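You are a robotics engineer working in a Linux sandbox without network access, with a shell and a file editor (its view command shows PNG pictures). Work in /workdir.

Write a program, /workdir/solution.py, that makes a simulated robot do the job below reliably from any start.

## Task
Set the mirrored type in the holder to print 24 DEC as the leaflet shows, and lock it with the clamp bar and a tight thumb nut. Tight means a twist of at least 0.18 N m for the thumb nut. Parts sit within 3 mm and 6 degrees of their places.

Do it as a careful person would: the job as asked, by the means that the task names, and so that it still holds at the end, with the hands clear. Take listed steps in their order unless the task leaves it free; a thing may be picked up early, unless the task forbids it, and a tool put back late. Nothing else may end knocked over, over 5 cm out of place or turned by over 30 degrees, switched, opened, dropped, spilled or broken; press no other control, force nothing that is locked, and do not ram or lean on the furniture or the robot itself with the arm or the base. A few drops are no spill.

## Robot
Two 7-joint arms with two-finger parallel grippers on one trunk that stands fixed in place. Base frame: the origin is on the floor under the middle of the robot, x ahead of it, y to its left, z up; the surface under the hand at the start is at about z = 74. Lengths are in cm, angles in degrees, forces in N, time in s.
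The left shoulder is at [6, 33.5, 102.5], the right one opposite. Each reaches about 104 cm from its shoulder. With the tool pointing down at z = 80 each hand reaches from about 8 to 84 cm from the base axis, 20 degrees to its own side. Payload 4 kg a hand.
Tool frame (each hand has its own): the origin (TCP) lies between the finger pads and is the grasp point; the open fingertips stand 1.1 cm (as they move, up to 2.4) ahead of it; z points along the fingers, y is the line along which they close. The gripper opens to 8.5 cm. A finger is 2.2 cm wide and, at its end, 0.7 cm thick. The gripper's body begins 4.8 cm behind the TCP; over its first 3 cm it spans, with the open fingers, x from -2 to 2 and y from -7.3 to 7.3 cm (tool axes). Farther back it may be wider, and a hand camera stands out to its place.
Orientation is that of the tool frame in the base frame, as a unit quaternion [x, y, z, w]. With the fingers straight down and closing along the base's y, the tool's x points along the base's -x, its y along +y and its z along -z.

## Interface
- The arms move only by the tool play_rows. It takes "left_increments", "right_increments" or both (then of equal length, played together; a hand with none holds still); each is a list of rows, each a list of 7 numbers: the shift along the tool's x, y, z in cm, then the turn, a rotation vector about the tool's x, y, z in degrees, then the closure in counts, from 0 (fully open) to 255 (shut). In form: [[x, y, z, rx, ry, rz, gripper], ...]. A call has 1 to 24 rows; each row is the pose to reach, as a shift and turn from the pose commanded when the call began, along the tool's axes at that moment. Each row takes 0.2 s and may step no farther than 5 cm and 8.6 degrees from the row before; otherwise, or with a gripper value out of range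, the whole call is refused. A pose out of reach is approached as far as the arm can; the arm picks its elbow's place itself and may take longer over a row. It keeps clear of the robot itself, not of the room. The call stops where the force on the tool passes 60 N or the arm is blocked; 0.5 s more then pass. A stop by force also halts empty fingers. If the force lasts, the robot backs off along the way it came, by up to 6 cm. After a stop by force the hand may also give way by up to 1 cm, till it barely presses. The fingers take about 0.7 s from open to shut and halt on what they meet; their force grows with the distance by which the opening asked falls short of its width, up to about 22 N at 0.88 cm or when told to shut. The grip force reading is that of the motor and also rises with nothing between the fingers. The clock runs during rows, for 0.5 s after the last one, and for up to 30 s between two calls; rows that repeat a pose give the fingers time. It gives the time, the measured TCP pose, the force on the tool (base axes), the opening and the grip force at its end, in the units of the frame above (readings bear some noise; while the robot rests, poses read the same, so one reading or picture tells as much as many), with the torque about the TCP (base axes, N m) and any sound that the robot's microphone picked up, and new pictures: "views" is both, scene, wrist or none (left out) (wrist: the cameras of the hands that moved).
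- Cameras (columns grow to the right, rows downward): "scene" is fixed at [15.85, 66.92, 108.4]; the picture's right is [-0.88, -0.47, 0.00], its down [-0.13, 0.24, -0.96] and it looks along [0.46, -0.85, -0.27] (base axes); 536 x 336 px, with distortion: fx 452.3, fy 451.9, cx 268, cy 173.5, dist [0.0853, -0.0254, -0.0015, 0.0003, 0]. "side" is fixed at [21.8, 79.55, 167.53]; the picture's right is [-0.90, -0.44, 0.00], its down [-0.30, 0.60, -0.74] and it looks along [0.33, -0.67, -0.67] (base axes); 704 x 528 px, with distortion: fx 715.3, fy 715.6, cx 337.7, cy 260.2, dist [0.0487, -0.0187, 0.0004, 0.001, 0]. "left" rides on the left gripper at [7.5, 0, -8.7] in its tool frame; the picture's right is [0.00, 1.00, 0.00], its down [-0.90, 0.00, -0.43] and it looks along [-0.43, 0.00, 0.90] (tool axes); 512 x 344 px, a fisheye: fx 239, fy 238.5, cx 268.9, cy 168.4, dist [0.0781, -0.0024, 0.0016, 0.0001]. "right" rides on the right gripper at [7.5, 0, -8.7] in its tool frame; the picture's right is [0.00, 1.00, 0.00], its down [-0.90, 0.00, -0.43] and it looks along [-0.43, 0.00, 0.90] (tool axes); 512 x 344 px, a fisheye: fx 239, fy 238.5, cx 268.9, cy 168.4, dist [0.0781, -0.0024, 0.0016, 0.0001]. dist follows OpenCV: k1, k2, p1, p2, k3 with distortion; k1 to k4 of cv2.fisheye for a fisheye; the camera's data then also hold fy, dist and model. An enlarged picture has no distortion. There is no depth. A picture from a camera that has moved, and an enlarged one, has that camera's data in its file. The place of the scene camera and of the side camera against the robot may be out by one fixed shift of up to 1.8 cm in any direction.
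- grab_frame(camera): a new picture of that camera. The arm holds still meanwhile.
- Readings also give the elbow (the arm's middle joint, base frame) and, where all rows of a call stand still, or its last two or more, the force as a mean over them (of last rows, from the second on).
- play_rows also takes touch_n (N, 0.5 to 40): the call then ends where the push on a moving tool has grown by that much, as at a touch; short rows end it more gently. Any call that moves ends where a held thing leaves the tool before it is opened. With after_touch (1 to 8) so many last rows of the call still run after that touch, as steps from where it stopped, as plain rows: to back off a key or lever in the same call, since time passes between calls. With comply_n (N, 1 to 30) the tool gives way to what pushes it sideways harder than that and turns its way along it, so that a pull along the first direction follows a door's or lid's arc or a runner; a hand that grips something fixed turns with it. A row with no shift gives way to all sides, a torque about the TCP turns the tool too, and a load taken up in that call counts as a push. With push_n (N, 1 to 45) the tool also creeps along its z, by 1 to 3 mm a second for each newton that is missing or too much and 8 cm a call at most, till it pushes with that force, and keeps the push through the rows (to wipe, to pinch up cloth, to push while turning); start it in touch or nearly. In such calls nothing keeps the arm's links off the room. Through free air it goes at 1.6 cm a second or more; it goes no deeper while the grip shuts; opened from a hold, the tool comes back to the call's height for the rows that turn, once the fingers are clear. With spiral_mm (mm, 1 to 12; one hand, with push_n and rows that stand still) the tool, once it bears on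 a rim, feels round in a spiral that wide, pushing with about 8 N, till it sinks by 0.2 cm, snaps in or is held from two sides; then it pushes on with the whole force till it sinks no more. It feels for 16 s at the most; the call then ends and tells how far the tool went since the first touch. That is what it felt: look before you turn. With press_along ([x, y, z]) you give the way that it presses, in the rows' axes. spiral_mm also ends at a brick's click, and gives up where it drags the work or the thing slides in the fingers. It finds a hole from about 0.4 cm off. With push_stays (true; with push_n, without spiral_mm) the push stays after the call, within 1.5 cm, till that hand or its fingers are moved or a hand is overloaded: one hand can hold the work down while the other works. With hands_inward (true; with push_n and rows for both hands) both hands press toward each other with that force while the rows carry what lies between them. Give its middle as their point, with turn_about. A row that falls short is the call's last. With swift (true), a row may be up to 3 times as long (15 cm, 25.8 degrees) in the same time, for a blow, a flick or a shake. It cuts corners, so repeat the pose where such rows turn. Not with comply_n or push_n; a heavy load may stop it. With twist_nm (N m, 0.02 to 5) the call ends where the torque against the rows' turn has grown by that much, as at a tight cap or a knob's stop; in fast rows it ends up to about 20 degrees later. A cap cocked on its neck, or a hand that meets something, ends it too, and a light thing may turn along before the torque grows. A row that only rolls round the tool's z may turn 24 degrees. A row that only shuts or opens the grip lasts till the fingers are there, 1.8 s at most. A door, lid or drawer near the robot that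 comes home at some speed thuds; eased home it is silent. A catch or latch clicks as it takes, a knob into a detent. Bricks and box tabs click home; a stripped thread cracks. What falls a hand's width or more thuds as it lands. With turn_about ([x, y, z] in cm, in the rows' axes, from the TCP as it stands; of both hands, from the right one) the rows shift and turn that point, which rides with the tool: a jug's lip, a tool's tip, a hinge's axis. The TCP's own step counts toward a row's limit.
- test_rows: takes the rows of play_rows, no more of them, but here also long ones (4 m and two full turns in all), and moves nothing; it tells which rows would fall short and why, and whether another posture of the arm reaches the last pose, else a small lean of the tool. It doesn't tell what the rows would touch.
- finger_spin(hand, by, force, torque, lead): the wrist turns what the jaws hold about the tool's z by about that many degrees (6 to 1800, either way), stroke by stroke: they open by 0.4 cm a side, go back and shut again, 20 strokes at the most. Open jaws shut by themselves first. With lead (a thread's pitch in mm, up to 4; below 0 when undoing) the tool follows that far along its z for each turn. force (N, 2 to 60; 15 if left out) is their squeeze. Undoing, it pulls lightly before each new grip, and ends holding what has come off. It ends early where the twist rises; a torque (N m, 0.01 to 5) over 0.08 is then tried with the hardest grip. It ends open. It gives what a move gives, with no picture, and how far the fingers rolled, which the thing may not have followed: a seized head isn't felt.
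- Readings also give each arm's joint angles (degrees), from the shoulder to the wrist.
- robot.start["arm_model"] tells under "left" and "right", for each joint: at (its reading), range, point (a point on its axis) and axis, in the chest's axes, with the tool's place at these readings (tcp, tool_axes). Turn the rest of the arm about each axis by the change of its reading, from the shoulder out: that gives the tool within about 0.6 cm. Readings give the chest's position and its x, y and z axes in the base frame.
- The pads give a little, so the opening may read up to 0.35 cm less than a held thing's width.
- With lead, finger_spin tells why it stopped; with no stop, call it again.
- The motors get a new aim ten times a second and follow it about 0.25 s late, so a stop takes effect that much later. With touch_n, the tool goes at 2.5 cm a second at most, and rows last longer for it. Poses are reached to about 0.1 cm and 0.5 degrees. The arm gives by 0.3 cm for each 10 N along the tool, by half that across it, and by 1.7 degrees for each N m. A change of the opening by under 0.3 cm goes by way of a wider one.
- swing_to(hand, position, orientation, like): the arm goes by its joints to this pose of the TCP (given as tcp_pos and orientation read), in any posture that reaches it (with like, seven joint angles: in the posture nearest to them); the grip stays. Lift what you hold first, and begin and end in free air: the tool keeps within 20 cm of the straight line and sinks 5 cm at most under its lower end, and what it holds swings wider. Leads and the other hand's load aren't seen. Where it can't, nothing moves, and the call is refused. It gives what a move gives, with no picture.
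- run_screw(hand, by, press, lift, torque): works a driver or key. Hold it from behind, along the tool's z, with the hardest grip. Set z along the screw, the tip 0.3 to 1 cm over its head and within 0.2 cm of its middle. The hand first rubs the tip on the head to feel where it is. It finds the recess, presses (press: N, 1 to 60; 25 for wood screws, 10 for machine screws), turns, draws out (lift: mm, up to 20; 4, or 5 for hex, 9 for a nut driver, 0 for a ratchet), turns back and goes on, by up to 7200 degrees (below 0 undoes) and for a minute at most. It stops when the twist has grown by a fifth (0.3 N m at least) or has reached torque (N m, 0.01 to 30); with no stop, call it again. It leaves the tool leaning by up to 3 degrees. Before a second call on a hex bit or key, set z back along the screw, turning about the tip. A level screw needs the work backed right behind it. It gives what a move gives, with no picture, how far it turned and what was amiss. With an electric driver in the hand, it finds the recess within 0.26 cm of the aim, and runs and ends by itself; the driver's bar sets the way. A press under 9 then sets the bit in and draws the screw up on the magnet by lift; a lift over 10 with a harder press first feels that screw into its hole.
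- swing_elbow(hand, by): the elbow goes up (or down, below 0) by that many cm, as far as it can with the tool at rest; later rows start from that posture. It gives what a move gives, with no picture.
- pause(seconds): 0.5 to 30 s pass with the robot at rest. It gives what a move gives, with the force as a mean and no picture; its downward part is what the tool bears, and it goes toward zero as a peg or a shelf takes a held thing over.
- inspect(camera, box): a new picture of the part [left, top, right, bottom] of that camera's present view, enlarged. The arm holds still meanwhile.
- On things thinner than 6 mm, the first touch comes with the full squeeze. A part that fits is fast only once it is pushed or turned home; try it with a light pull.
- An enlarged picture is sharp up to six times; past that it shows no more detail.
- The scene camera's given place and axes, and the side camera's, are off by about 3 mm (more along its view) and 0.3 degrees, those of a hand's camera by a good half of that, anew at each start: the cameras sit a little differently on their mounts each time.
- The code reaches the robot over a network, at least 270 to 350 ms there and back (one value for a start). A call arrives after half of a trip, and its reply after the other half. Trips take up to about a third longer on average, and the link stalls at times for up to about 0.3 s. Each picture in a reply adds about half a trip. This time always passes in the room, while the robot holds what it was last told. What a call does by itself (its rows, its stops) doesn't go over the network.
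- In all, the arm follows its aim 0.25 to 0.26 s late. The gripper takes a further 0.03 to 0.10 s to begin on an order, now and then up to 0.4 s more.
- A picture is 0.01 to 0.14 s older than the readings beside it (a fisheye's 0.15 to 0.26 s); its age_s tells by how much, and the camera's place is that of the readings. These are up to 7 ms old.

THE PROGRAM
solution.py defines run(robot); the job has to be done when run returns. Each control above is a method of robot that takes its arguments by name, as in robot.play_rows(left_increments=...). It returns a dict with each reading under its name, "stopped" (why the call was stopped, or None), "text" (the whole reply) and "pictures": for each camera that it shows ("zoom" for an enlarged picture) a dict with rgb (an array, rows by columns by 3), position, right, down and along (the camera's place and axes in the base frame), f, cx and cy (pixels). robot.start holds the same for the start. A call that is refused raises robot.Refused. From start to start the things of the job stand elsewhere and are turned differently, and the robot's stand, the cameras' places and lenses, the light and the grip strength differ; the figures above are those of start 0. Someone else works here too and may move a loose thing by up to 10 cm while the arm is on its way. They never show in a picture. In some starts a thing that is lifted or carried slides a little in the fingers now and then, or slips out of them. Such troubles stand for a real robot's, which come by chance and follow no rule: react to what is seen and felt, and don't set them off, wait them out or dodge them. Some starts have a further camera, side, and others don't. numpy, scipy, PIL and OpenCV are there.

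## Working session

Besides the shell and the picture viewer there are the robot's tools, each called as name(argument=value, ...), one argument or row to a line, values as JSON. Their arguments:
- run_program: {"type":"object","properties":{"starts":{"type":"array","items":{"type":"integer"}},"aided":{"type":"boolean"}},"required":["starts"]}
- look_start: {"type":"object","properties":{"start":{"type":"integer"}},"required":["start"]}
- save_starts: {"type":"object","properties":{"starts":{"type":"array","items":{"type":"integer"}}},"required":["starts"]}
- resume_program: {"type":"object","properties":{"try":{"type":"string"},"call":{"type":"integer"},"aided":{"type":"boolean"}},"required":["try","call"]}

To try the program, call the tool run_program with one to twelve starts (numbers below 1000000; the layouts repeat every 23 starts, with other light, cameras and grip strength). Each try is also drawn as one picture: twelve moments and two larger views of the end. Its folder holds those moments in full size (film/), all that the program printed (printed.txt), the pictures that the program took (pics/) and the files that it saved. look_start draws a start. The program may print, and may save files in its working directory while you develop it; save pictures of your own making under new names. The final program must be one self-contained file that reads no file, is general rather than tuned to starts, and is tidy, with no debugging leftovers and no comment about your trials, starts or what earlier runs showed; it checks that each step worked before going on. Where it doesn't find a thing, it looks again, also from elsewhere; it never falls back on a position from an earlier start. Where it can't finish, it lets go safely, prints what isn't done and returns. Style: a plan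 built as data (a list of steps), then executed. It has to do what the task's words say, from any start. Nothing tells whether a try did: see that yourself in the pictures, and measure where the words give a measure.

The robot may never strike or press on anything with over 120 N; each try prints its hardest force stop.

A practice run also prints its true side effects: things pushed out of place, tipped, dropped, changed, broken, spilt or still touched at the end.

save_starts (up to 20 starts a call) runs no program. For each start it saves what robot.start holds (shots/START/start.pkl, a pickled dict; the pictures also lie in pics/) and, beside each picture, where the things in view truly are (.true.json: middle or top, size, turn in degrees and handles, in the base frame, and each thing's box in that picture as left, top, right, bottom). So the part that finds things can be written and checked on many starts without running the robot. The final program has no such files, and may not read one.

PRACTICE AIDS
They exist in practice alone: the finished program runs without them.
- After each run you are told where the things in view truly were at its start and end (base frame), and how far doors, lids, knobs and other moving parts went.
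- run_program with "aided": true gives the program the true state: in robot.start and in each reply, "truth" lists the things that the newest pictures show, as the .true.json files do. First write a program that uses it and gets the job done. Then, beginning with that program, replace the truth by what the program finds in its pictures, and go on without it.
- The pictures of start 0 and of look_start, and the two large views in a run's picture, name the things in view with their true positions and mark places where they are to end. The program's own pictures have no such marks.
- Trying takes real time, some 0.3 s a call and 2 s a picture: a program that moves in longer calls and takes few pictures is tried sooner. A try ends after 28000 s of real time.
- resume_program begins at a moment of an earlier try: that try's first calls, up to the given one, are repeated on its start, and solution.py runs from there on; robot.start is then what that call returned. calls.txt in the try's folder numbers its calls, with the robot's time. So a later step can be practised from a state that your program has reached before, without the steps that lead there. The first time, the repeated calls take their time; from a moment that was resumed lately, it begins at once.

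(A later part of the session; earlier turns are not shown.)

View /workdir/runs/003_start0/film.png

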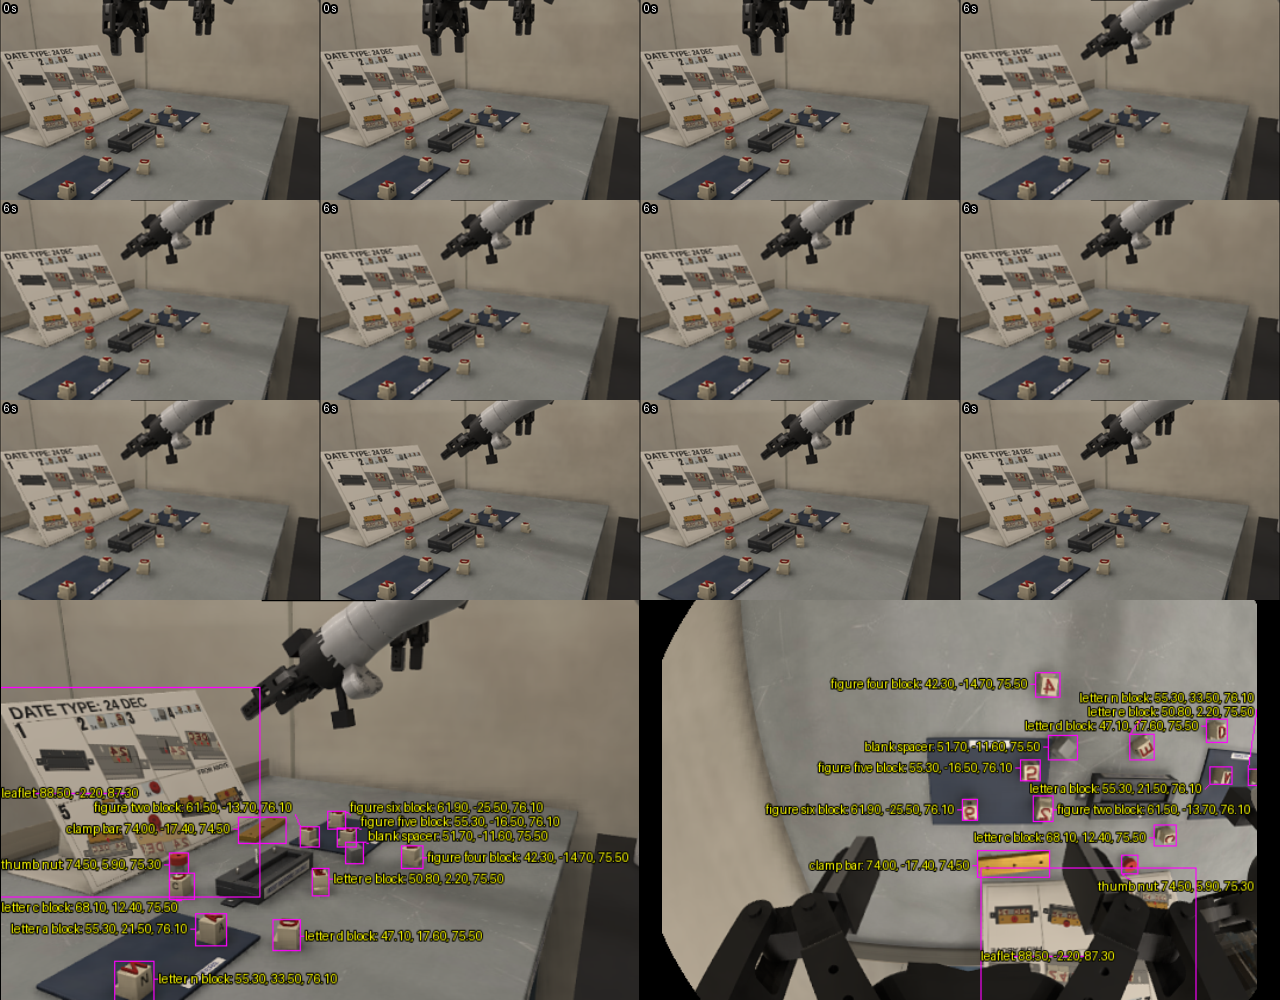

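```bash
cd /workdir; mkdir -p tmp; python3 -c "
import cv2,numpy as np
a=cv2.imread('runs/003_start0/l1.png')[::-1,::-1];b=cv2.imread('runs/003_start0/l1z.png')[::-1,::-1];c=cv2.imread('runs/003_start0/leaf_scene.png');e=cv2.imread('runs/003_start0/l0.png')[::-1,::-1]
print(c.shape)
cv2.imwrite('tmp/a.png',cv2.resize(np.vstack([a,e]),None,fx=2,fy=2,interpolation=cv2.INTER_CUBIC))
"
```

```text
(332, 536, 3)
```

View /workdir/tmp/a.png

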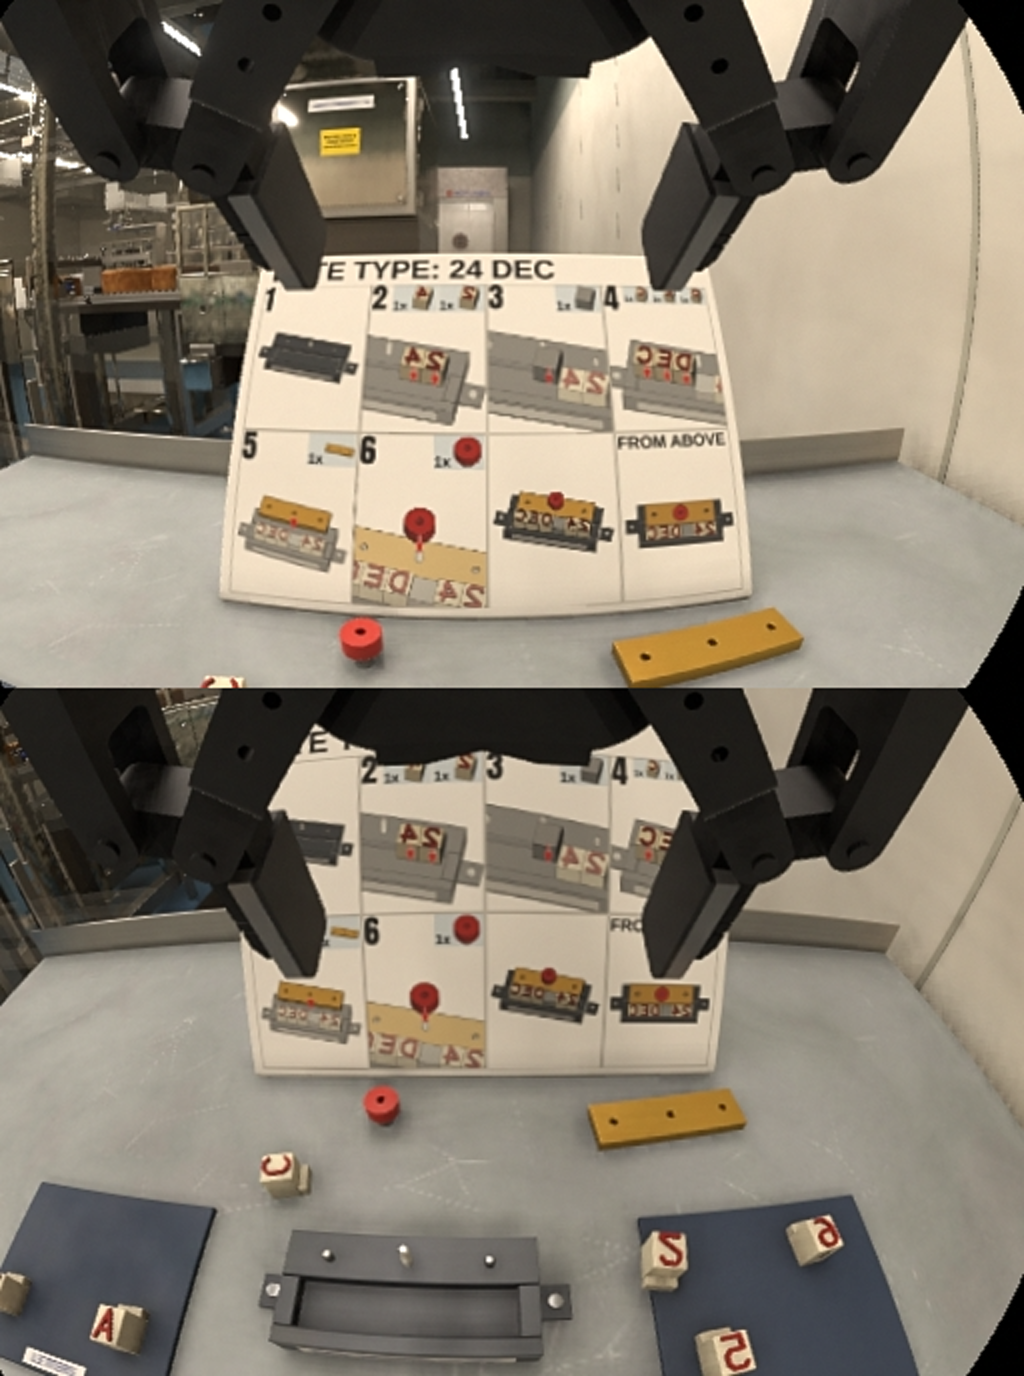

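```bash
cd /workdir; cat > solution.py <<'E'
import numpy as np, cv2, pickle
from scipy.spatial.transform import Rotation as Rot
def save(name,p):
    cv2.imwrite(name+'.png',p['rgb'][::-1,::-1,::-1]); pickle.dump(p,open(name+'.pkl','wb'))
def proj(p,X):
    v=np.array(X,float)-p['position'];c=np.array([v@p['right'],v@p['down'],v@p['along']])
    r=np.hypot(c[0],c[1]);th=np.arctan2(r,c[2]);k=p['dist'];td=th*(1+k[0]*th**2+k[1]*th**4+k[2]*th**6+k[3]*th**8)
    return p['cx']+p['f']*td*c[0]/r,p['cy']+p['fy']*td*c[1]/r
class Arm:
    def __init__(s,robot,side):
        s.r=robot;s.side=side;s.upd(robot.start);s.g=0
    def upd(s,d):
        s.p=np.array(d[s.side+'_tcp_pos']);s.R=Rot.from_quat(d[s.side+'_orientation'])
    def go(s,p,R,**k):
        p=np.array(p,float)
        dp=s.R.inv().apply(p-s.p);dr=(s.R.inv()*R).as_rotvec(degrees=True)
        n=int(max(np.linalg.norm(dp)/4,np.linalg.norm(dr)/7,1))+1
        rows=[[*(dp*i/n),*(dr*i/n),s.g] for i in range(1,n+1)]
        d=s.r.play_rows(**{s.side+'_increments':rows},**k);s.p=p;s.R=R;return d
DOWN=Rot.from_quat([0,1,0,0])
def run(robot):
    L=Arm(robot,'left')
    def z(name,box): 
        d=robot.inspect(camera='left',box=[int(b) for b in box]);save(name,d['pictures']['zoom']);print(name,d['text'],d['pictures']['zoom']['rgb'].shape)
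    def zp(name,X,h):
        u,v=proj(cur,X);z(name,[max(u-h,0),max(v-h,0),min(u+h,512),min(v+h,344)])
    L.go([62,-2,100],Rot.from_euler('y',-55,degrees=True)*DOWN)
    for i,(x0,x1) in enumerate([(330,400),(265,335),(205,272),(138,212)]):
        z(f'p{i+1}',[x0,125,x1,205]);z(f'p{i+5}',[x0,40,x1,130])
    L.go([58,2,86],Rot.from_euler('y',0,degrees=True)*DOWN)
    cur=robot.grab_frame(camera='left')['pictures']['left'];save('h0',cur)
    zp('holder',[59.5,2,75],95)
    zp('stud',[62,2,76],30)
    zp('e',[50.8,2.2,75.5],40)
    zp('c',[68.1,12.4,75.5],25)
    zp('two',[61.5,-13.7,76.1],25)
    zp('nut',[74.5,5.9,75.3],20)
    L.go([52,2,82],Rot.from_euler('y',-30,degrees=True)*DOWN)
    cur=robot.grab_frame(camera='left')['pictures']['left'];save('h1',cur)
    zp('holder1',[59.5,2,75],75)
    zp('e1',[50.8,2.2,75.5],50)
    zp('c1',[68.1,12.4,75.5],20)
    zp('two1',[61.5,-13.7,76.1],20)
    zp('sp1',[51.7,-11.6,75.5],25)
    zp('d1',[47.1,17.6,75.5],25)
    zp('nut1',[74.5,5.9,75.3],20)
E
```

```text
(no output)
```

run_program(
  starts=[0],
)

```text
start 0: the program ran to its end; ended at 20 s after 26 calls; force stops 0; side effects: none; picture: runs/004_start0/film.png
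truly, at the start (base frame, cm): letter c block middle [68.1, 12.4, 75.5], turned -170.0 degrees; letter d block middle [47.1, 17.6, 75.5], turned -71.0 degrees; letter e block middle [50.8, 2.2, 75.5], turned 38.0 degrees; figure two block middle [61.5, -13.7, 76.1], turned 80.0 degrees; blank spacer middle [51.7, -11.6, 75.5], turned -132.0 degrees; figure four block middle [42.3, -14.7, 75.5], turned 86.0 degrees; clamp bar middle [74.0, -17.4, 74.5], turned 96.0 degrees; thumb nut middle [74.5, 5.9, 75.3], turned 170.0 degrees; letter a block middle [55.3, 21.5, 76.1], turned -88.0 degrees; figure five block middle [55.3, -16.5, 76.1], turned -87.0 degrees; letter n block middle [55.3, 33.5, 76.1], turned -87.0 degrees; figure six block middle [61.9, -25.5, 76.1], turned -85.0 degrees; leaflet middle [88.5, -2.2, 87.3], turned -90.0 degrees
truly, at the end (base frame, cm): letter c block middle [68.1, 12.4, 75.5], turned -170.0 degrees; letter d block middle [47.1, 17.6, 75.5], turned -71.0 degrees; letter e block middle [50.8, 2.2, 75.5], turned 38.0 degrees; figure two block middle [61.5, -13.7, 76.1], turned 80.0 degrees; blank spacer middle [51.7, -11.6, 75.5], turned -132.0 degrees; figure four block middle [42.3, -14.7, 75.5], turned 86.0 degrees; clamp bar middle [74.0, -17.4, 74.5], turned 96.0 degrees; thumb nut middle [74.5, 5.9, 75.3], turned 170.0 degrees; figure five block middle [55.3, -16.5, 76.1], turned -87.0 degrees; letter a block middle [55.3, 21.5, 76.1], turned -88.0 degrees; figure six block middle [61.9, -25.5, 76.1], turned -85.0 degrees; letter n block middle [55.3, 33.5, 76.1], turned -87.0 degrees; leaflet middle [88.5, -2.2, 87.3], turned -90.0 degrees
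p1 5.84 times; it has an f, cx and cy of its own (512, 512, 3)
p5 4.54 times; it has an f, cx and cy of its own (512, 512, 3)
p2 6.22 times; it has an f, cx and cy of its own (512, 512, 3)
p6 4.95 times; it has an f, cx and cy of its own (512, 512, 3)
p3 6.22 times; it has an f, cx and cy of its own (512, 512, 3)
p7 4.96 times; it has an f, cx and cy of its own (512, 512, 3)
p4 5.84 times; it has an f, cx and cy of its own (512, 512, 3)
p8 4.54 times; it has an f, cx and cy of its own (512, 512, 3)
holder 2.47 times; it has an f, cx and cy of its own (512, 512, 3)
stud 7.99 times; it has an f, cx and cy of its own (512, 512, 3)
e 5.39 times; it has an f, cx and cy of its own (512, 512, 3)
c 7.99 times; it has an f, cx and cy of its own (512, 512, 3)
two 7.04 times; it has an f, cx and cy of its own (512, 512, 3)
nut 7.99 times; it has an f, cx and cy of its own (512, 512, 3)
holder1 3.20 times; it has an f, cx and cy of its own (512, 512, 3)
e1 4.79 times; it has an f, cx and cy of its own (512, 512, 3)
c1 7.99 times; it has an f, cx and cy of its own (512, 512, 3)
two1 7.99 times; it has an f, cx and cy of its own (512, 512, 3)
sp1 5.81 times; it has an f, cx and cy of its own (512, 512, 3)
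d1 6.09 times; it has an f, cx and cy of its own (512, 512, 3)
nut1 7.99 times; it has an f, cx and cy of its own (512, 512, 3)
```

```bash
cd /workdir; cat > mont.py <<'E'
import sys,cv2,numpy as np
def mont(files,out,cols=3,size=None):
    ims=[cv2.imread(f) if isinstance(f,str) else f for f in files]
    if size: ims=[cv2.resize(i,None,fx=size/max(i.shape[:2]),fy=size/max(i.shape[:2]),interpolation=cv2.INTER_AREA if size<max(i.shape[:2]) else cv2.INTER_CUBIC) for i in ims]
    h=max(i.shape[0] for i in ims);w=max(i.shape[1] for i in ims)
    rows=(len(ims)+cols-1)//cols
    M=np.zeros((h*rows,w*cols,3),np.uint8)
    for k,i in enumerate(ims):
        M[k//cols*h:k//cols*h+i.shape[0],k%cols*w:k%cols*w+i.shape[1]]=i
    cv2.imwrite(out,M)
if __name__=='__main__':
    mont(sys.argv[3:],sys.argv[1],int(sys.argv[2]))
E
R=runs/004_start0; python3 mont.py tmp/a.png 4 $R/p{1,2,3,4,5,6,7,8}.png; python3 mont.py tmp/b.png 3 $R/{holder,stud,e,c,two,nut}.png;  python3 mont.py tmp/c.png 4 $R/{holder1,e1,c1,two1,sp1,d1,nut1,h1}.png
```

```text
(no output)
```

View /workdir/tmp/a.png

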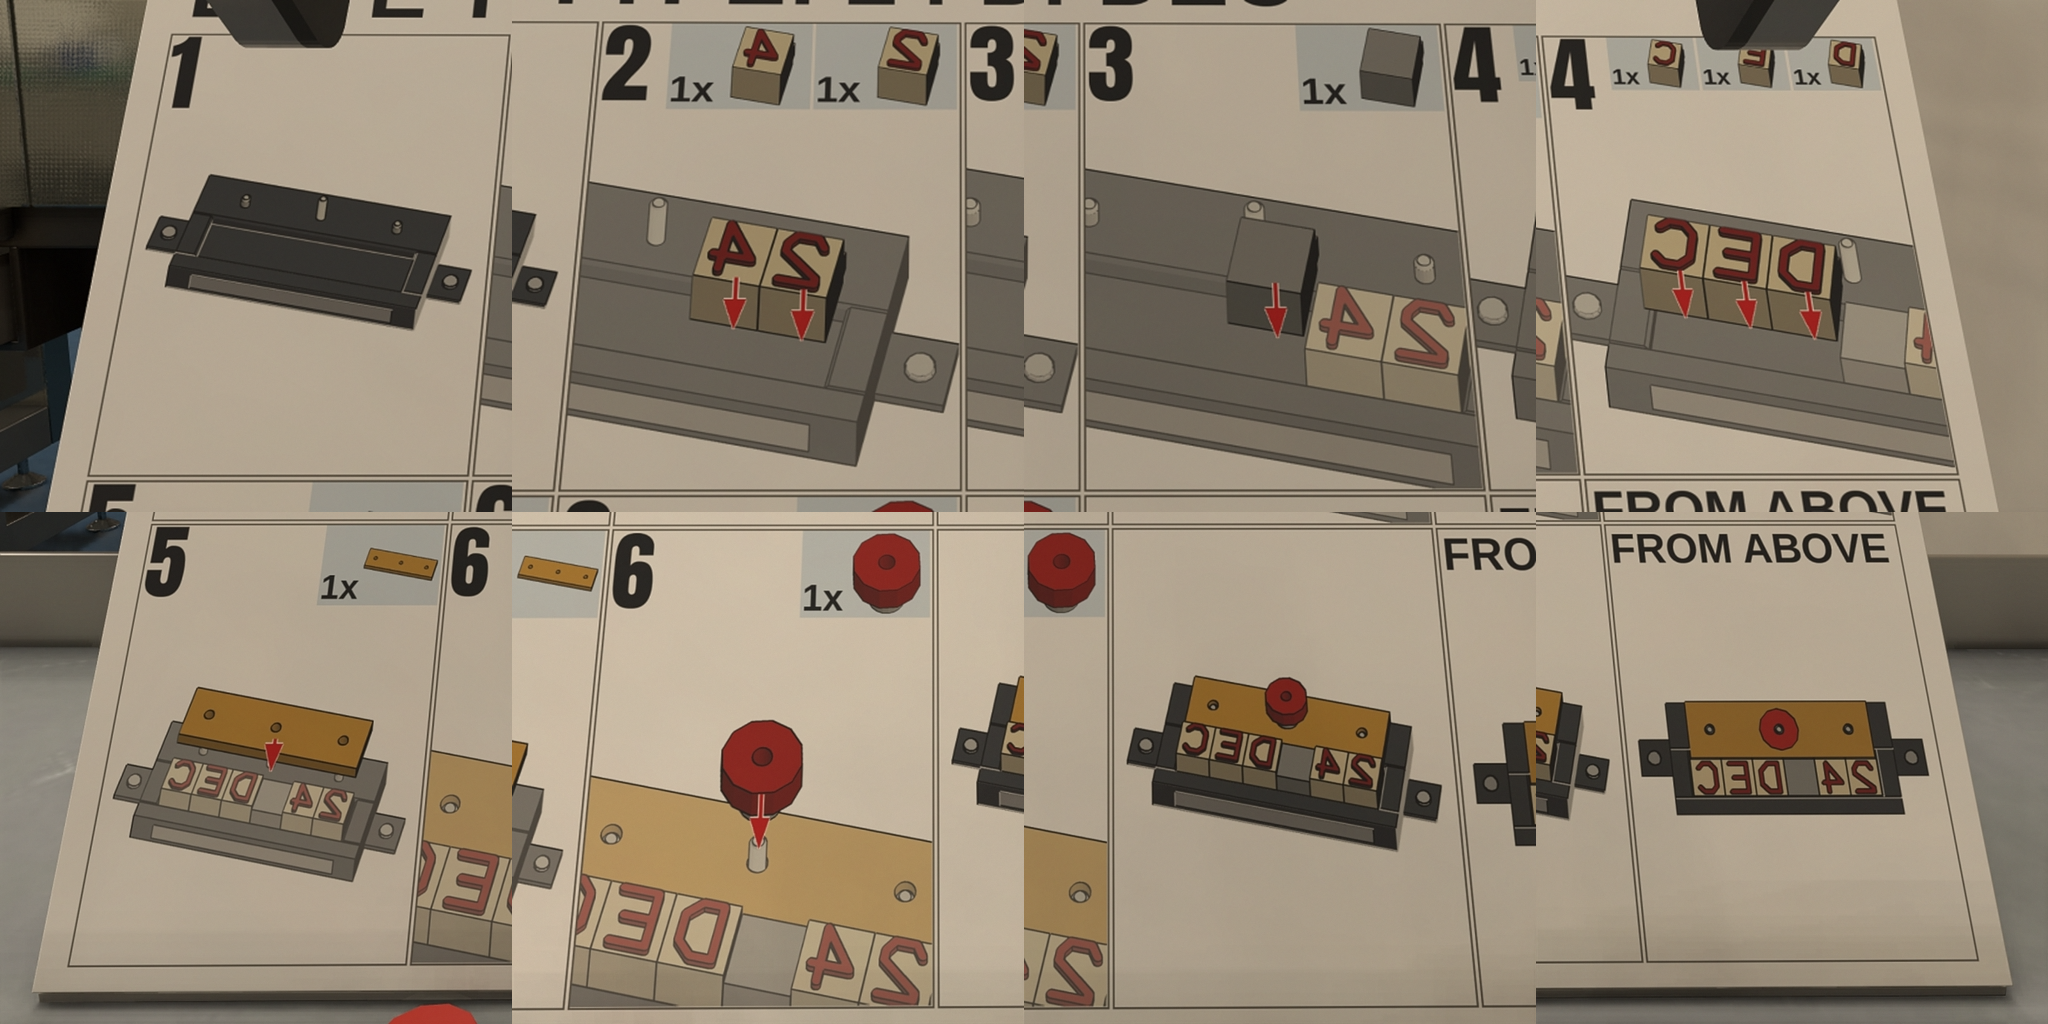

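View /workdir/tmp/b.png

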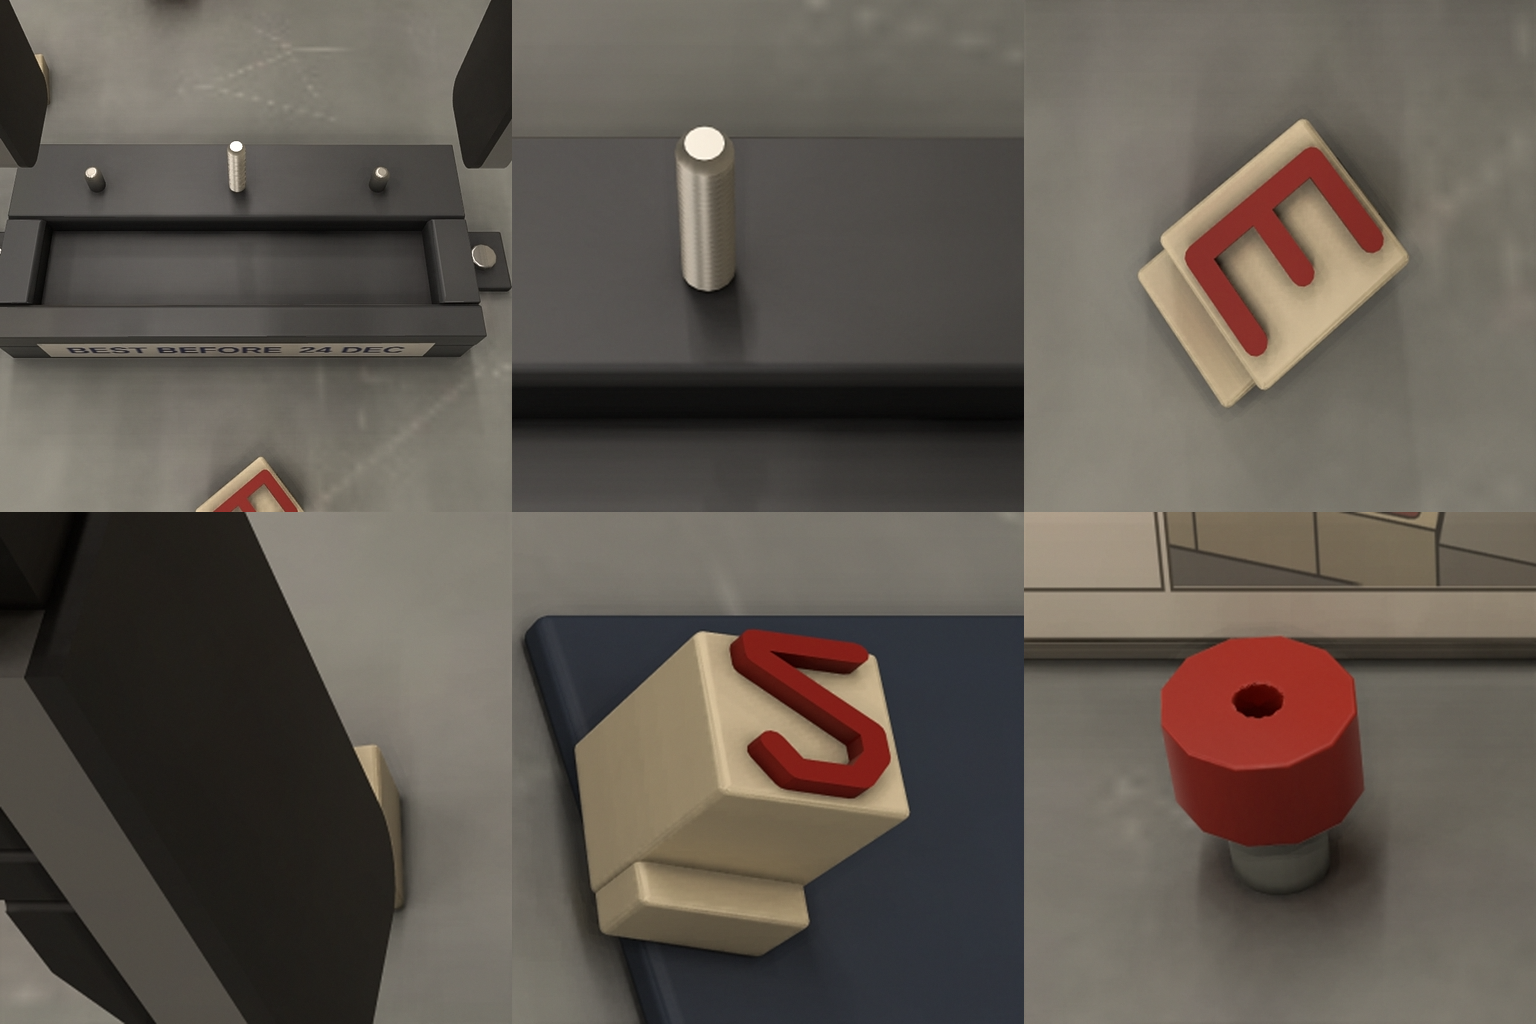

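View /workdir/tmp/c.png

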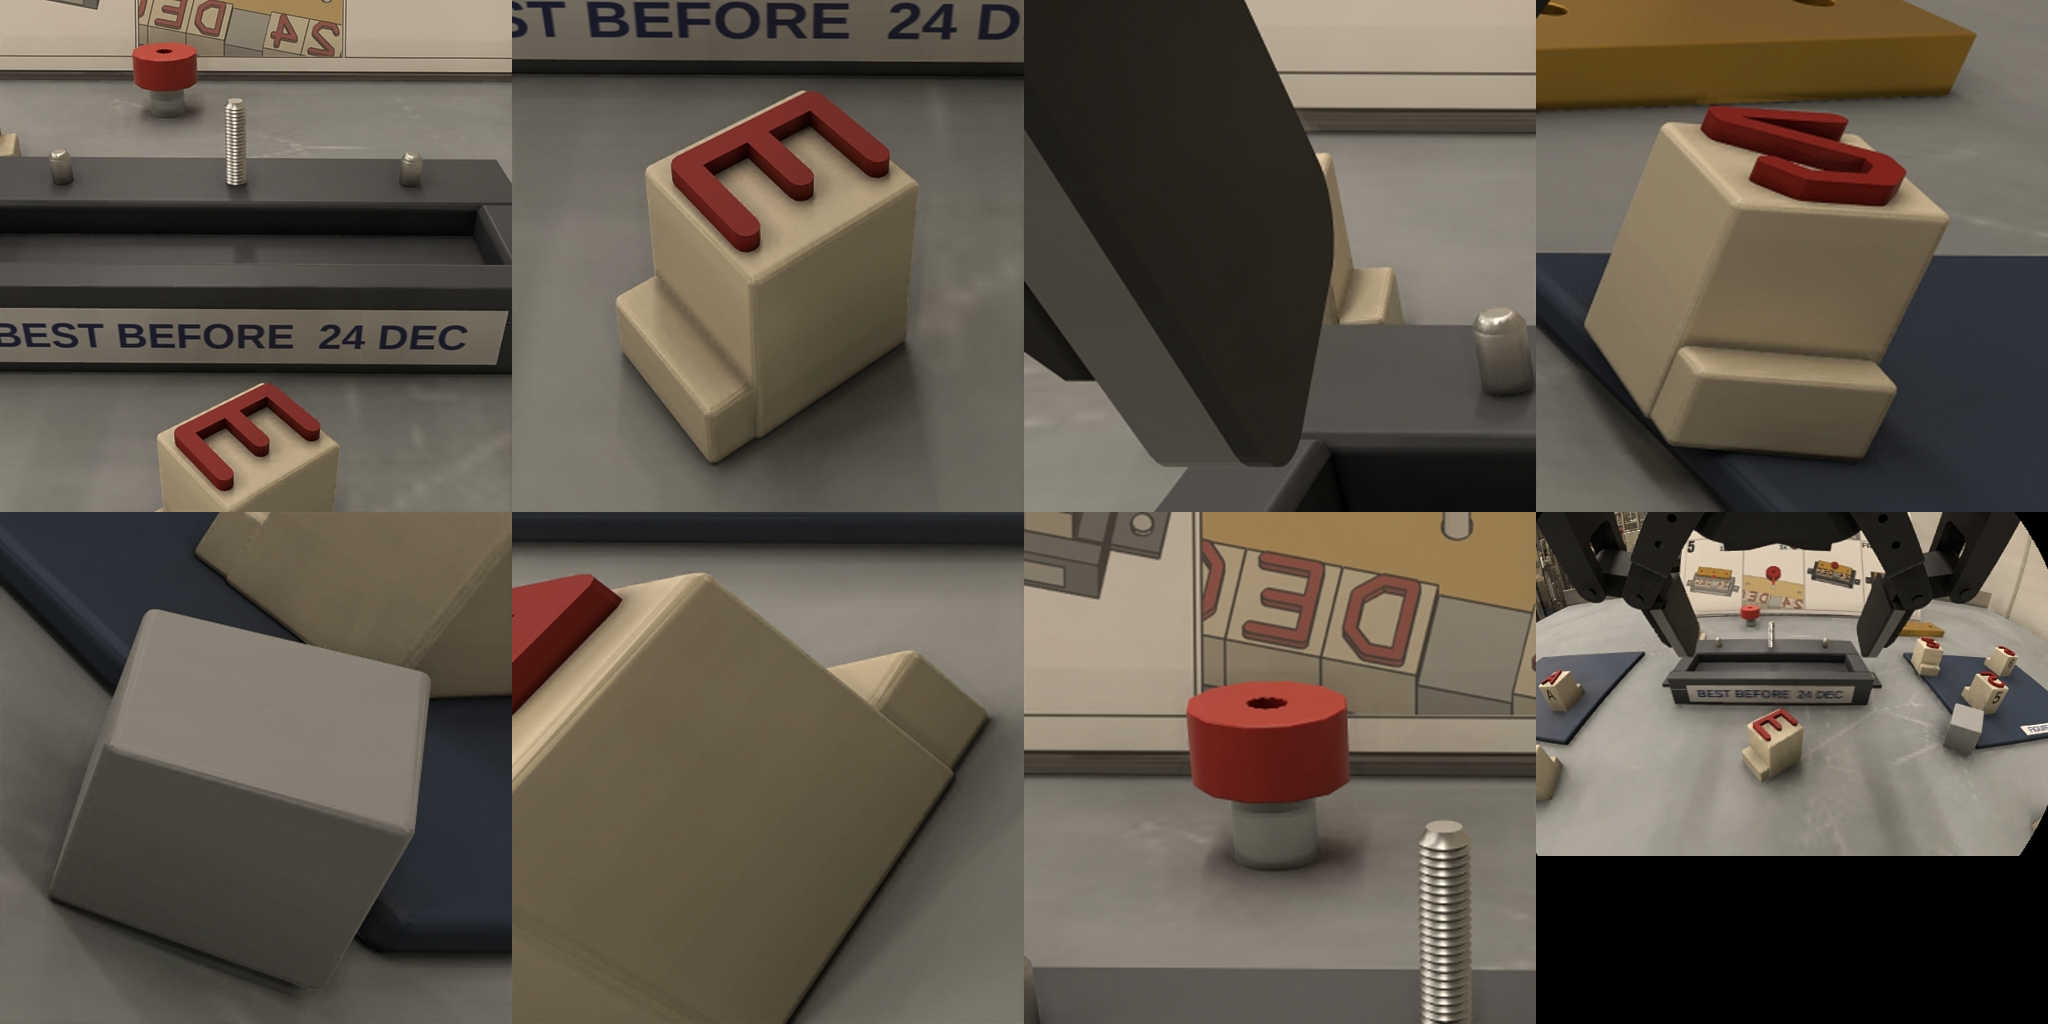

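```bash
cd /workdir; python3 - <<'E'
import pickle,cv2,numpy as np
from mont import mont
ims=[]
for s in range(12):
    d=pickle.load(open(f'shots/{s}/start.pkl','rb'))
    p=d['pictures']['right' if s%2 else 'left']
    print(s,{c:(q['rgb'].shape,q['f'],q['cx'],q['cy'],q['model'],np.round(q['position'],1).tolist()) for c,q in d['pictures'].items() if c in('left','scene')})
    ims.append(np.ascontiguousarray(p['rgb'][::-1,::-1,::-1]))
mont(ims,'tmp/a.png',3)
E
```

```text
0 {'scene': ((336, 536, 3), 452.3, 268.0, 173.5, 'radial', [15.8, 66.9, 108.4]), 'left': ((344, 512, 3), 239.0, 268.9, 168.4, 'fisheye', [44.8, 14.6, 111.6])}
1 {'scene': ((336, 536, 3), 452.3, 268.0, 173.5, 'radial', [10.7, 72.0, 122.4]), 'left': ((344, 512, 3), 239.0, 268.9, 168.4, 'fisheye', [37.5, 41.0, 116.4])}
2 {'scene': ((336, 536, 3), 452.3, 268.0, 173.5, 'radial', [16.0, 66.9, 118.1]), 'left': ((344, 512, 3), 239.0, 268.9, 168.4, 'fisheye', [42.3, 21.8, 112.7])}
3 {'scene': ((336, 536, 3), 452.3, 268.0, 173.5, 'radial', [-4.8, 68.7, 106.9]), 'left': ((344, 512, 3), 239.0, 268.9, 168.4, 'fisheye', [38.9, 28.2, 111.7])}
4 {'scene': ((336, 536, 3), 452.3, 268.0, 173.5, 'radial', [8.8, 92.7, 121.7]), 'left': ((344, 512, 3), 239.0, 268.9, 168.4, 'fisheye', [39.6, 27.0, 112.0])}
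5 {'scene': ((336, 536, 3), 452.3, 268.0, 173.5, 'radial', [10.1, 60.3, 113.7]), 'left': ((344, 512, 3), 239.0, 268.9, 168.4, 'fisheye', [40.6, 25.2, 108.8])}
6 {'scene': ((336, 536, 3), 452.3, 268.0, 173.5, 'radial', [26.1, 67.4, 109.4]), 'left': ((344, 512, 3), 239.0, 268.9, 168.4, 'fisheye', [35.7, 15.7, 117.1])}
7 {'scene': ((336, 536, 3), 452.3, 268.0, 173.5, 'radial', [-7.6, 96.4, 111.6]), 'left': ((344, 512, 3), 239.0, 268.9, 168.4, 'fisheye', [37.8, 30.0, 115.3])}
8 {'scene': ((336, 536, 3), 424.6, 268.0, 173.5, 'radial', [36.7, 71.5, 105.9]), 'left': ((344, 512, 3), 239.0, 268.9, 168.4, 'fisheye', [42.6, 21.2, 111.8])}
9 {'scene': ((336, 536, 3), 452.3, 268.0, 173.5, 'radial', [-9.6, 117.5, 118.9]), 'left': ((344, 512, 3), 239.0, 268.9, 168.4, 'fisheye', [41.7, 38.8, 114.1])}
10 {'scene': ((336, 536, 3), 452.3, 268.0, 173.5, 'radial', [32.7, 86.5, 114.4]), 'left': ((344, 512, 3), 239.0, 268.9, 168.4, 'fisheye', [31.8, 23.8, 119.1])}
11 {'scene': ((336, 536, 3), 452.3, 268.0, 173.5, 'radial', [17.4, 72.7, 116.8]), 'left': ((344, 512, 3), 239.0, 268.9, 168.4, 'fisheye', [37.5, 30.5, 116.4])}
```

View /workdir/tmp/a.png

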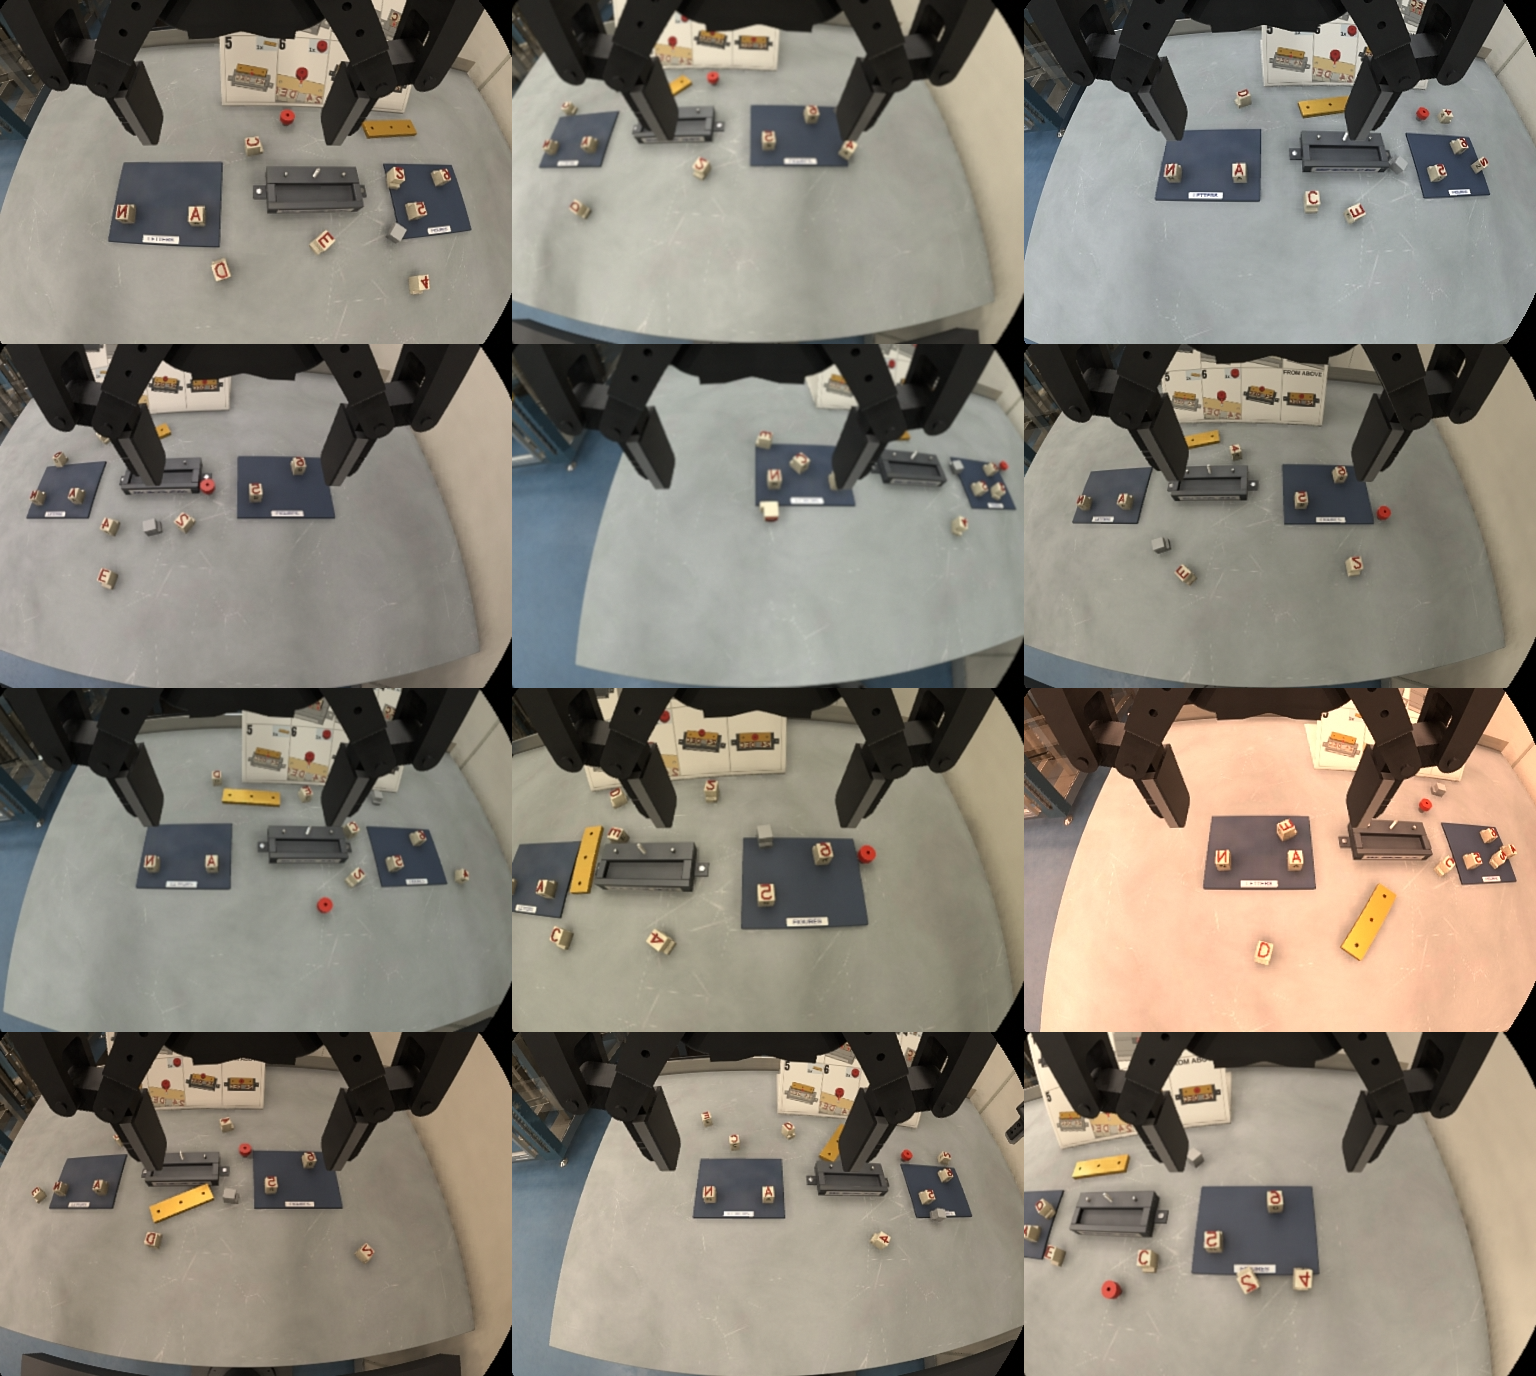

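```bash
cd /workdir; python3 - <<'E'
import pickle,numpy as np
from scipy.spatial.transform import Rotation as Rot
for s in range(0,12,2):
    d=pickle.load(open(f'shots/{s}/start.pkl','rb'))
    for h in('left','right'):
        R=Rot.from_quat(d[h+'_orientation']);p=d['pictures'][h]
        print(s,h,np.round(R.inv().apply(p['position']-np.array(d[h+'_tcp_pos'])),2),np.round(R.inv().apply(p['along']),4),np.round(R.inv().apply(p['right']),4), np.round(np.array(d['arm_model'][h]['tcp'])+d['chest position']-np.array(d[h+'_tcp_pos']),2))
E
mkdir -p dev; cat > dev/base0.py <<'E'
import numpy as np, cv2, pickle, time
from scipy.spatial.transform import Rotation as Rot
def proj(p,X):
    v=np.array(X,float)-p['position'];c=np.array([v@p['right'],v@p['down'],v@p['along']])
    r=np.hypot(c[0],c[1]);th=np.arctan2(r,c[2]);k=p['dist'];td=th*(1+k[0]*th**2+k[1]*th**4+k[2]*th**6+k[3]*th**8)
    return p['cx']+p['f']*td*c[0]/r,p['cy']+p['fy']*td*c[1]/r
DOWN=Rot.from_quat([0,1,0,0])
def RZ(a): return Rot.from_euler('z',a,degrees=True)
def RY(a): return Rot.from_euler('y',a,degrees=True)
def RX(a): return Rot.from_euler('x',a,degrees=True)
class Arm:
    def __init__(s,robot,side):
        s.r=robot;s.side=side;s.upd(robot.start);s.g=0
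    def upd(s,d):
        s.d=d;s.p=np.array(d[s.side+'_tcp_pos']);s.R=Rot.from_quat(d[s.side+'_orientation'])
    def go(s,p,R,hold=2,**k):
        p=np.array(p,float)
        dp=s.R.inv().apply(p-s.p);dr=(s.R.inv()*R).as_rotvec(degrees=True)
        n=int(max(np.linalg.norm(dp)/4,np.linalg.norm(dr)/8.3))+1
        rows=[[*(dp*i/n),*(dr*i/n),s.g] for i in range(1,n+1)]
        rows=(rows+[rows[-1]]*hold)[:24]
        d=s.r.play_rows(**{s.side+'_increments':rows},**k);s.upd(d)
        print(s.side,'err',np.round(s.p-p,2),np.round((s.R*R.inv()).as_rotvec(degrees=True),2),d['stopped'],d[s.side+'_joint angles'],d[s.side+'_gripper_width'])
        return d
    def save(s,name,p):
        p=dict(p);p['tcp']=s.p;p['quat']=s.R.as_quat();p['side']=s.side;p['width']=s.d[s.side+'_gripper_width']
        cv2.imwrite(name+'.png',p['rgb'][:,:,::-1]); pickle.dump(p,open(name+'.pkl','wb'))
    def frame(s,name):
        s.cur=s.r.grab_frame(camera=s.side)['pictures'][s.side];s.save(name,s.cur)
    def zoom(s,name,X,rad):
        Rm=s.R.as_matrix();c=dict(s.r.start['pictures'][s.side])
        c['position']=s.p+Rm@[7.5,0,-8.7];c['right']=Rm@[0,1,0];c['down']=Rm@[-.9025,0,-.4305];c['along']=Rm@[-.4305,0,.9025]
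        u,v=proj(c,X);h=239*rad/np.linalg.norm(np.array(X)-c['position'])
        box=[int(b) for b in [max(u-h,0),max(v-h,0),min(u+h,512),min(v+h,344)]]
        d=s.r.inspect(camera=s.side,box=box);p=d['pictures']['zoom'];p['box']=box;s.save(name,p)
    def look(s,X,yaw,tilt,dist,off=10):
        # camera ray to X is `off` degrees from the tool's z
        R=RZ(yaw)*DOWN*RY(tilt)
        ray=R.apply([-np.sin(np.radians(off)),0,np.cos(np.radians(off))])
        return s.go(np.array(X)-dist*ray-R.apply([7.5,0,-8.7]),R)
E
cat dev/base0.py - > solution.py <<'E'
def run(robot):
    L=Arm(robot,'left');Rr=Arm(robot,'right')
    print([m for m in dir(robot) if not m.startswith('_')])
    d=robot.test_rows(left_increments=[[-30,0,20,0,0,0,0],[-45,0,20,0,0,0,0],[0,0,0,0,0,90,0]]);print(d)
    d=robot.test_rows(left_increments=[[0,0,0,0,0,-90,0]]);print(d)
    Rr.go([40,-45,102],DOWN)
    H=[59,2,75.5]
    for i,(yaw,tilt,off) in enumerate([(0,0,15),(0,-25,20),(-45,-15,20),(-90,0,15),(-90,-25,20),(-170,10,15),(-90,0,0),(0,0,0),(80,-15,20)]):
        L.look(H,yaw,tilt,20,off);L.zoom(f'H{i}',H,10);L.zoom(f'Hs{i}',[61.5,2,76.5],3.5)
    T={'c':[68.1,12.4,75.5],'d':[47.1,17.6,75.5],'e':[50.8,2.2,75.5],'a':[55.3,21.5,76.1],'n':[55.3,33.5,76.1],'nut':[74.5,5.9,75.3]}
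    for n,X in T.items():
        for i,(yaw,tilt,off) in enumerate([(0,0,0),(0,-20,25),(-80,-15,25)]):
            L.look(X,yaw,tilt,20,off);L.zoom(f'{n}{i}',X,3.3)
    L.go([40,45,102],DOWN)
    T={'2':[61.5,-13.7,76.1],'4':[42.3,-14.7,75.5],'5':[55.3,-16.5,76.1],'6':[61.9,-25.5,76.1],'sp':[51.7,-11.6,75.5],'bar':[74,-17.4,74.5]}
    for n,X in T.items():
        for i,(yaw,tilt,off) in enumerate([(0,0,0),(0,-20,25),(80,-15,25)]):
            Rr.look(X,yaw,tilt,20,off);Rr.zoom(f'{n}_{i}',X,8 if n=='bar' else 3.3)
E
```

```text
0 left [ 7.57  0.03 -8.82] [-4.283e-01 -3.000e-04  9.037e-01] [-2.e-04  1.e+00  3.e-04] [ 0.01  0.01 -0.01]
0 right [ 7.38 -0.09 -8.76] [-4.290e-01  5.000e-04  9.033e-01] [ 1.1e-03  1.0e+00 -1.0e-04] [0.03 0.01 0.  ]
2 left [ 7.43 -0.04 -8.8 ] [-4.301e-01 -1.000e-04  9.028e-01] [-7.e-04  1.e+00 -2.e-04] [ 0.01  0.01 -0.02]
2 right [ 7.63  0.07 -8.77] [-4.301e-01 -1.000e-04  9.027e-01] [-9.e-04  1.e+00 -4.e-04] [-0.01  0.01  0.01]
4 left [ 7.57 -0.01 -8.81] [-4.309e-01  1.000e-04  9.024e-01] [7.e-04 1.e+00 2.e-04] [-0.01  0.02 -0.02]
4 right [ 7.39 -0.05 -8.75] [-4.317e-01  9.000e-04  9.020e-01] [ 2.e-04  1.e+00 -8.e-04] [ 0.02 -0.02 -0.02]
6 left [ 7.56  0.04 -8.78] [-0.4298 -0.0013  0.9029] [-3.0e-04  1.0e+00  1.3e-03] [-0.02  0.03  0.  ]
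6 right [ 7.42 -0.06 -8.74] [-4.291e-01  1.000e-04  9.033e-01] [1.1e-03 1.0e+00 6.0e-04] [-0.02  0.02 -0.01]
8 left [ 7.46  0.01 -8.77] [-0.4296  0.0013  0.903 ] [ 1.2e-03  1.0e+00 -9.0e-04] [ 0.02  0.   -0.01]
8 right [ 7.58 -0.04 -8.76] [-0.4285  0.0011  0.9036] [ 1.8e-03  1.0e+00 -4.0e-04] [0.   0.02 0.  ]
10 left [ 7.52 -0.06 -8.81] [-4.304e-01  3.000e-04  9.026e-01] [ 0.e+00  1.e+00 -3.e-04] [-0.01 -0.02  0.  ]
10 right [ 7.47  0.11 -8.74] [-4.300e-01  6.000e-04  9.028e-01] [-5.e-04  1.e+00 -9.e-04] [ 0.    0.01 -0.02]
```

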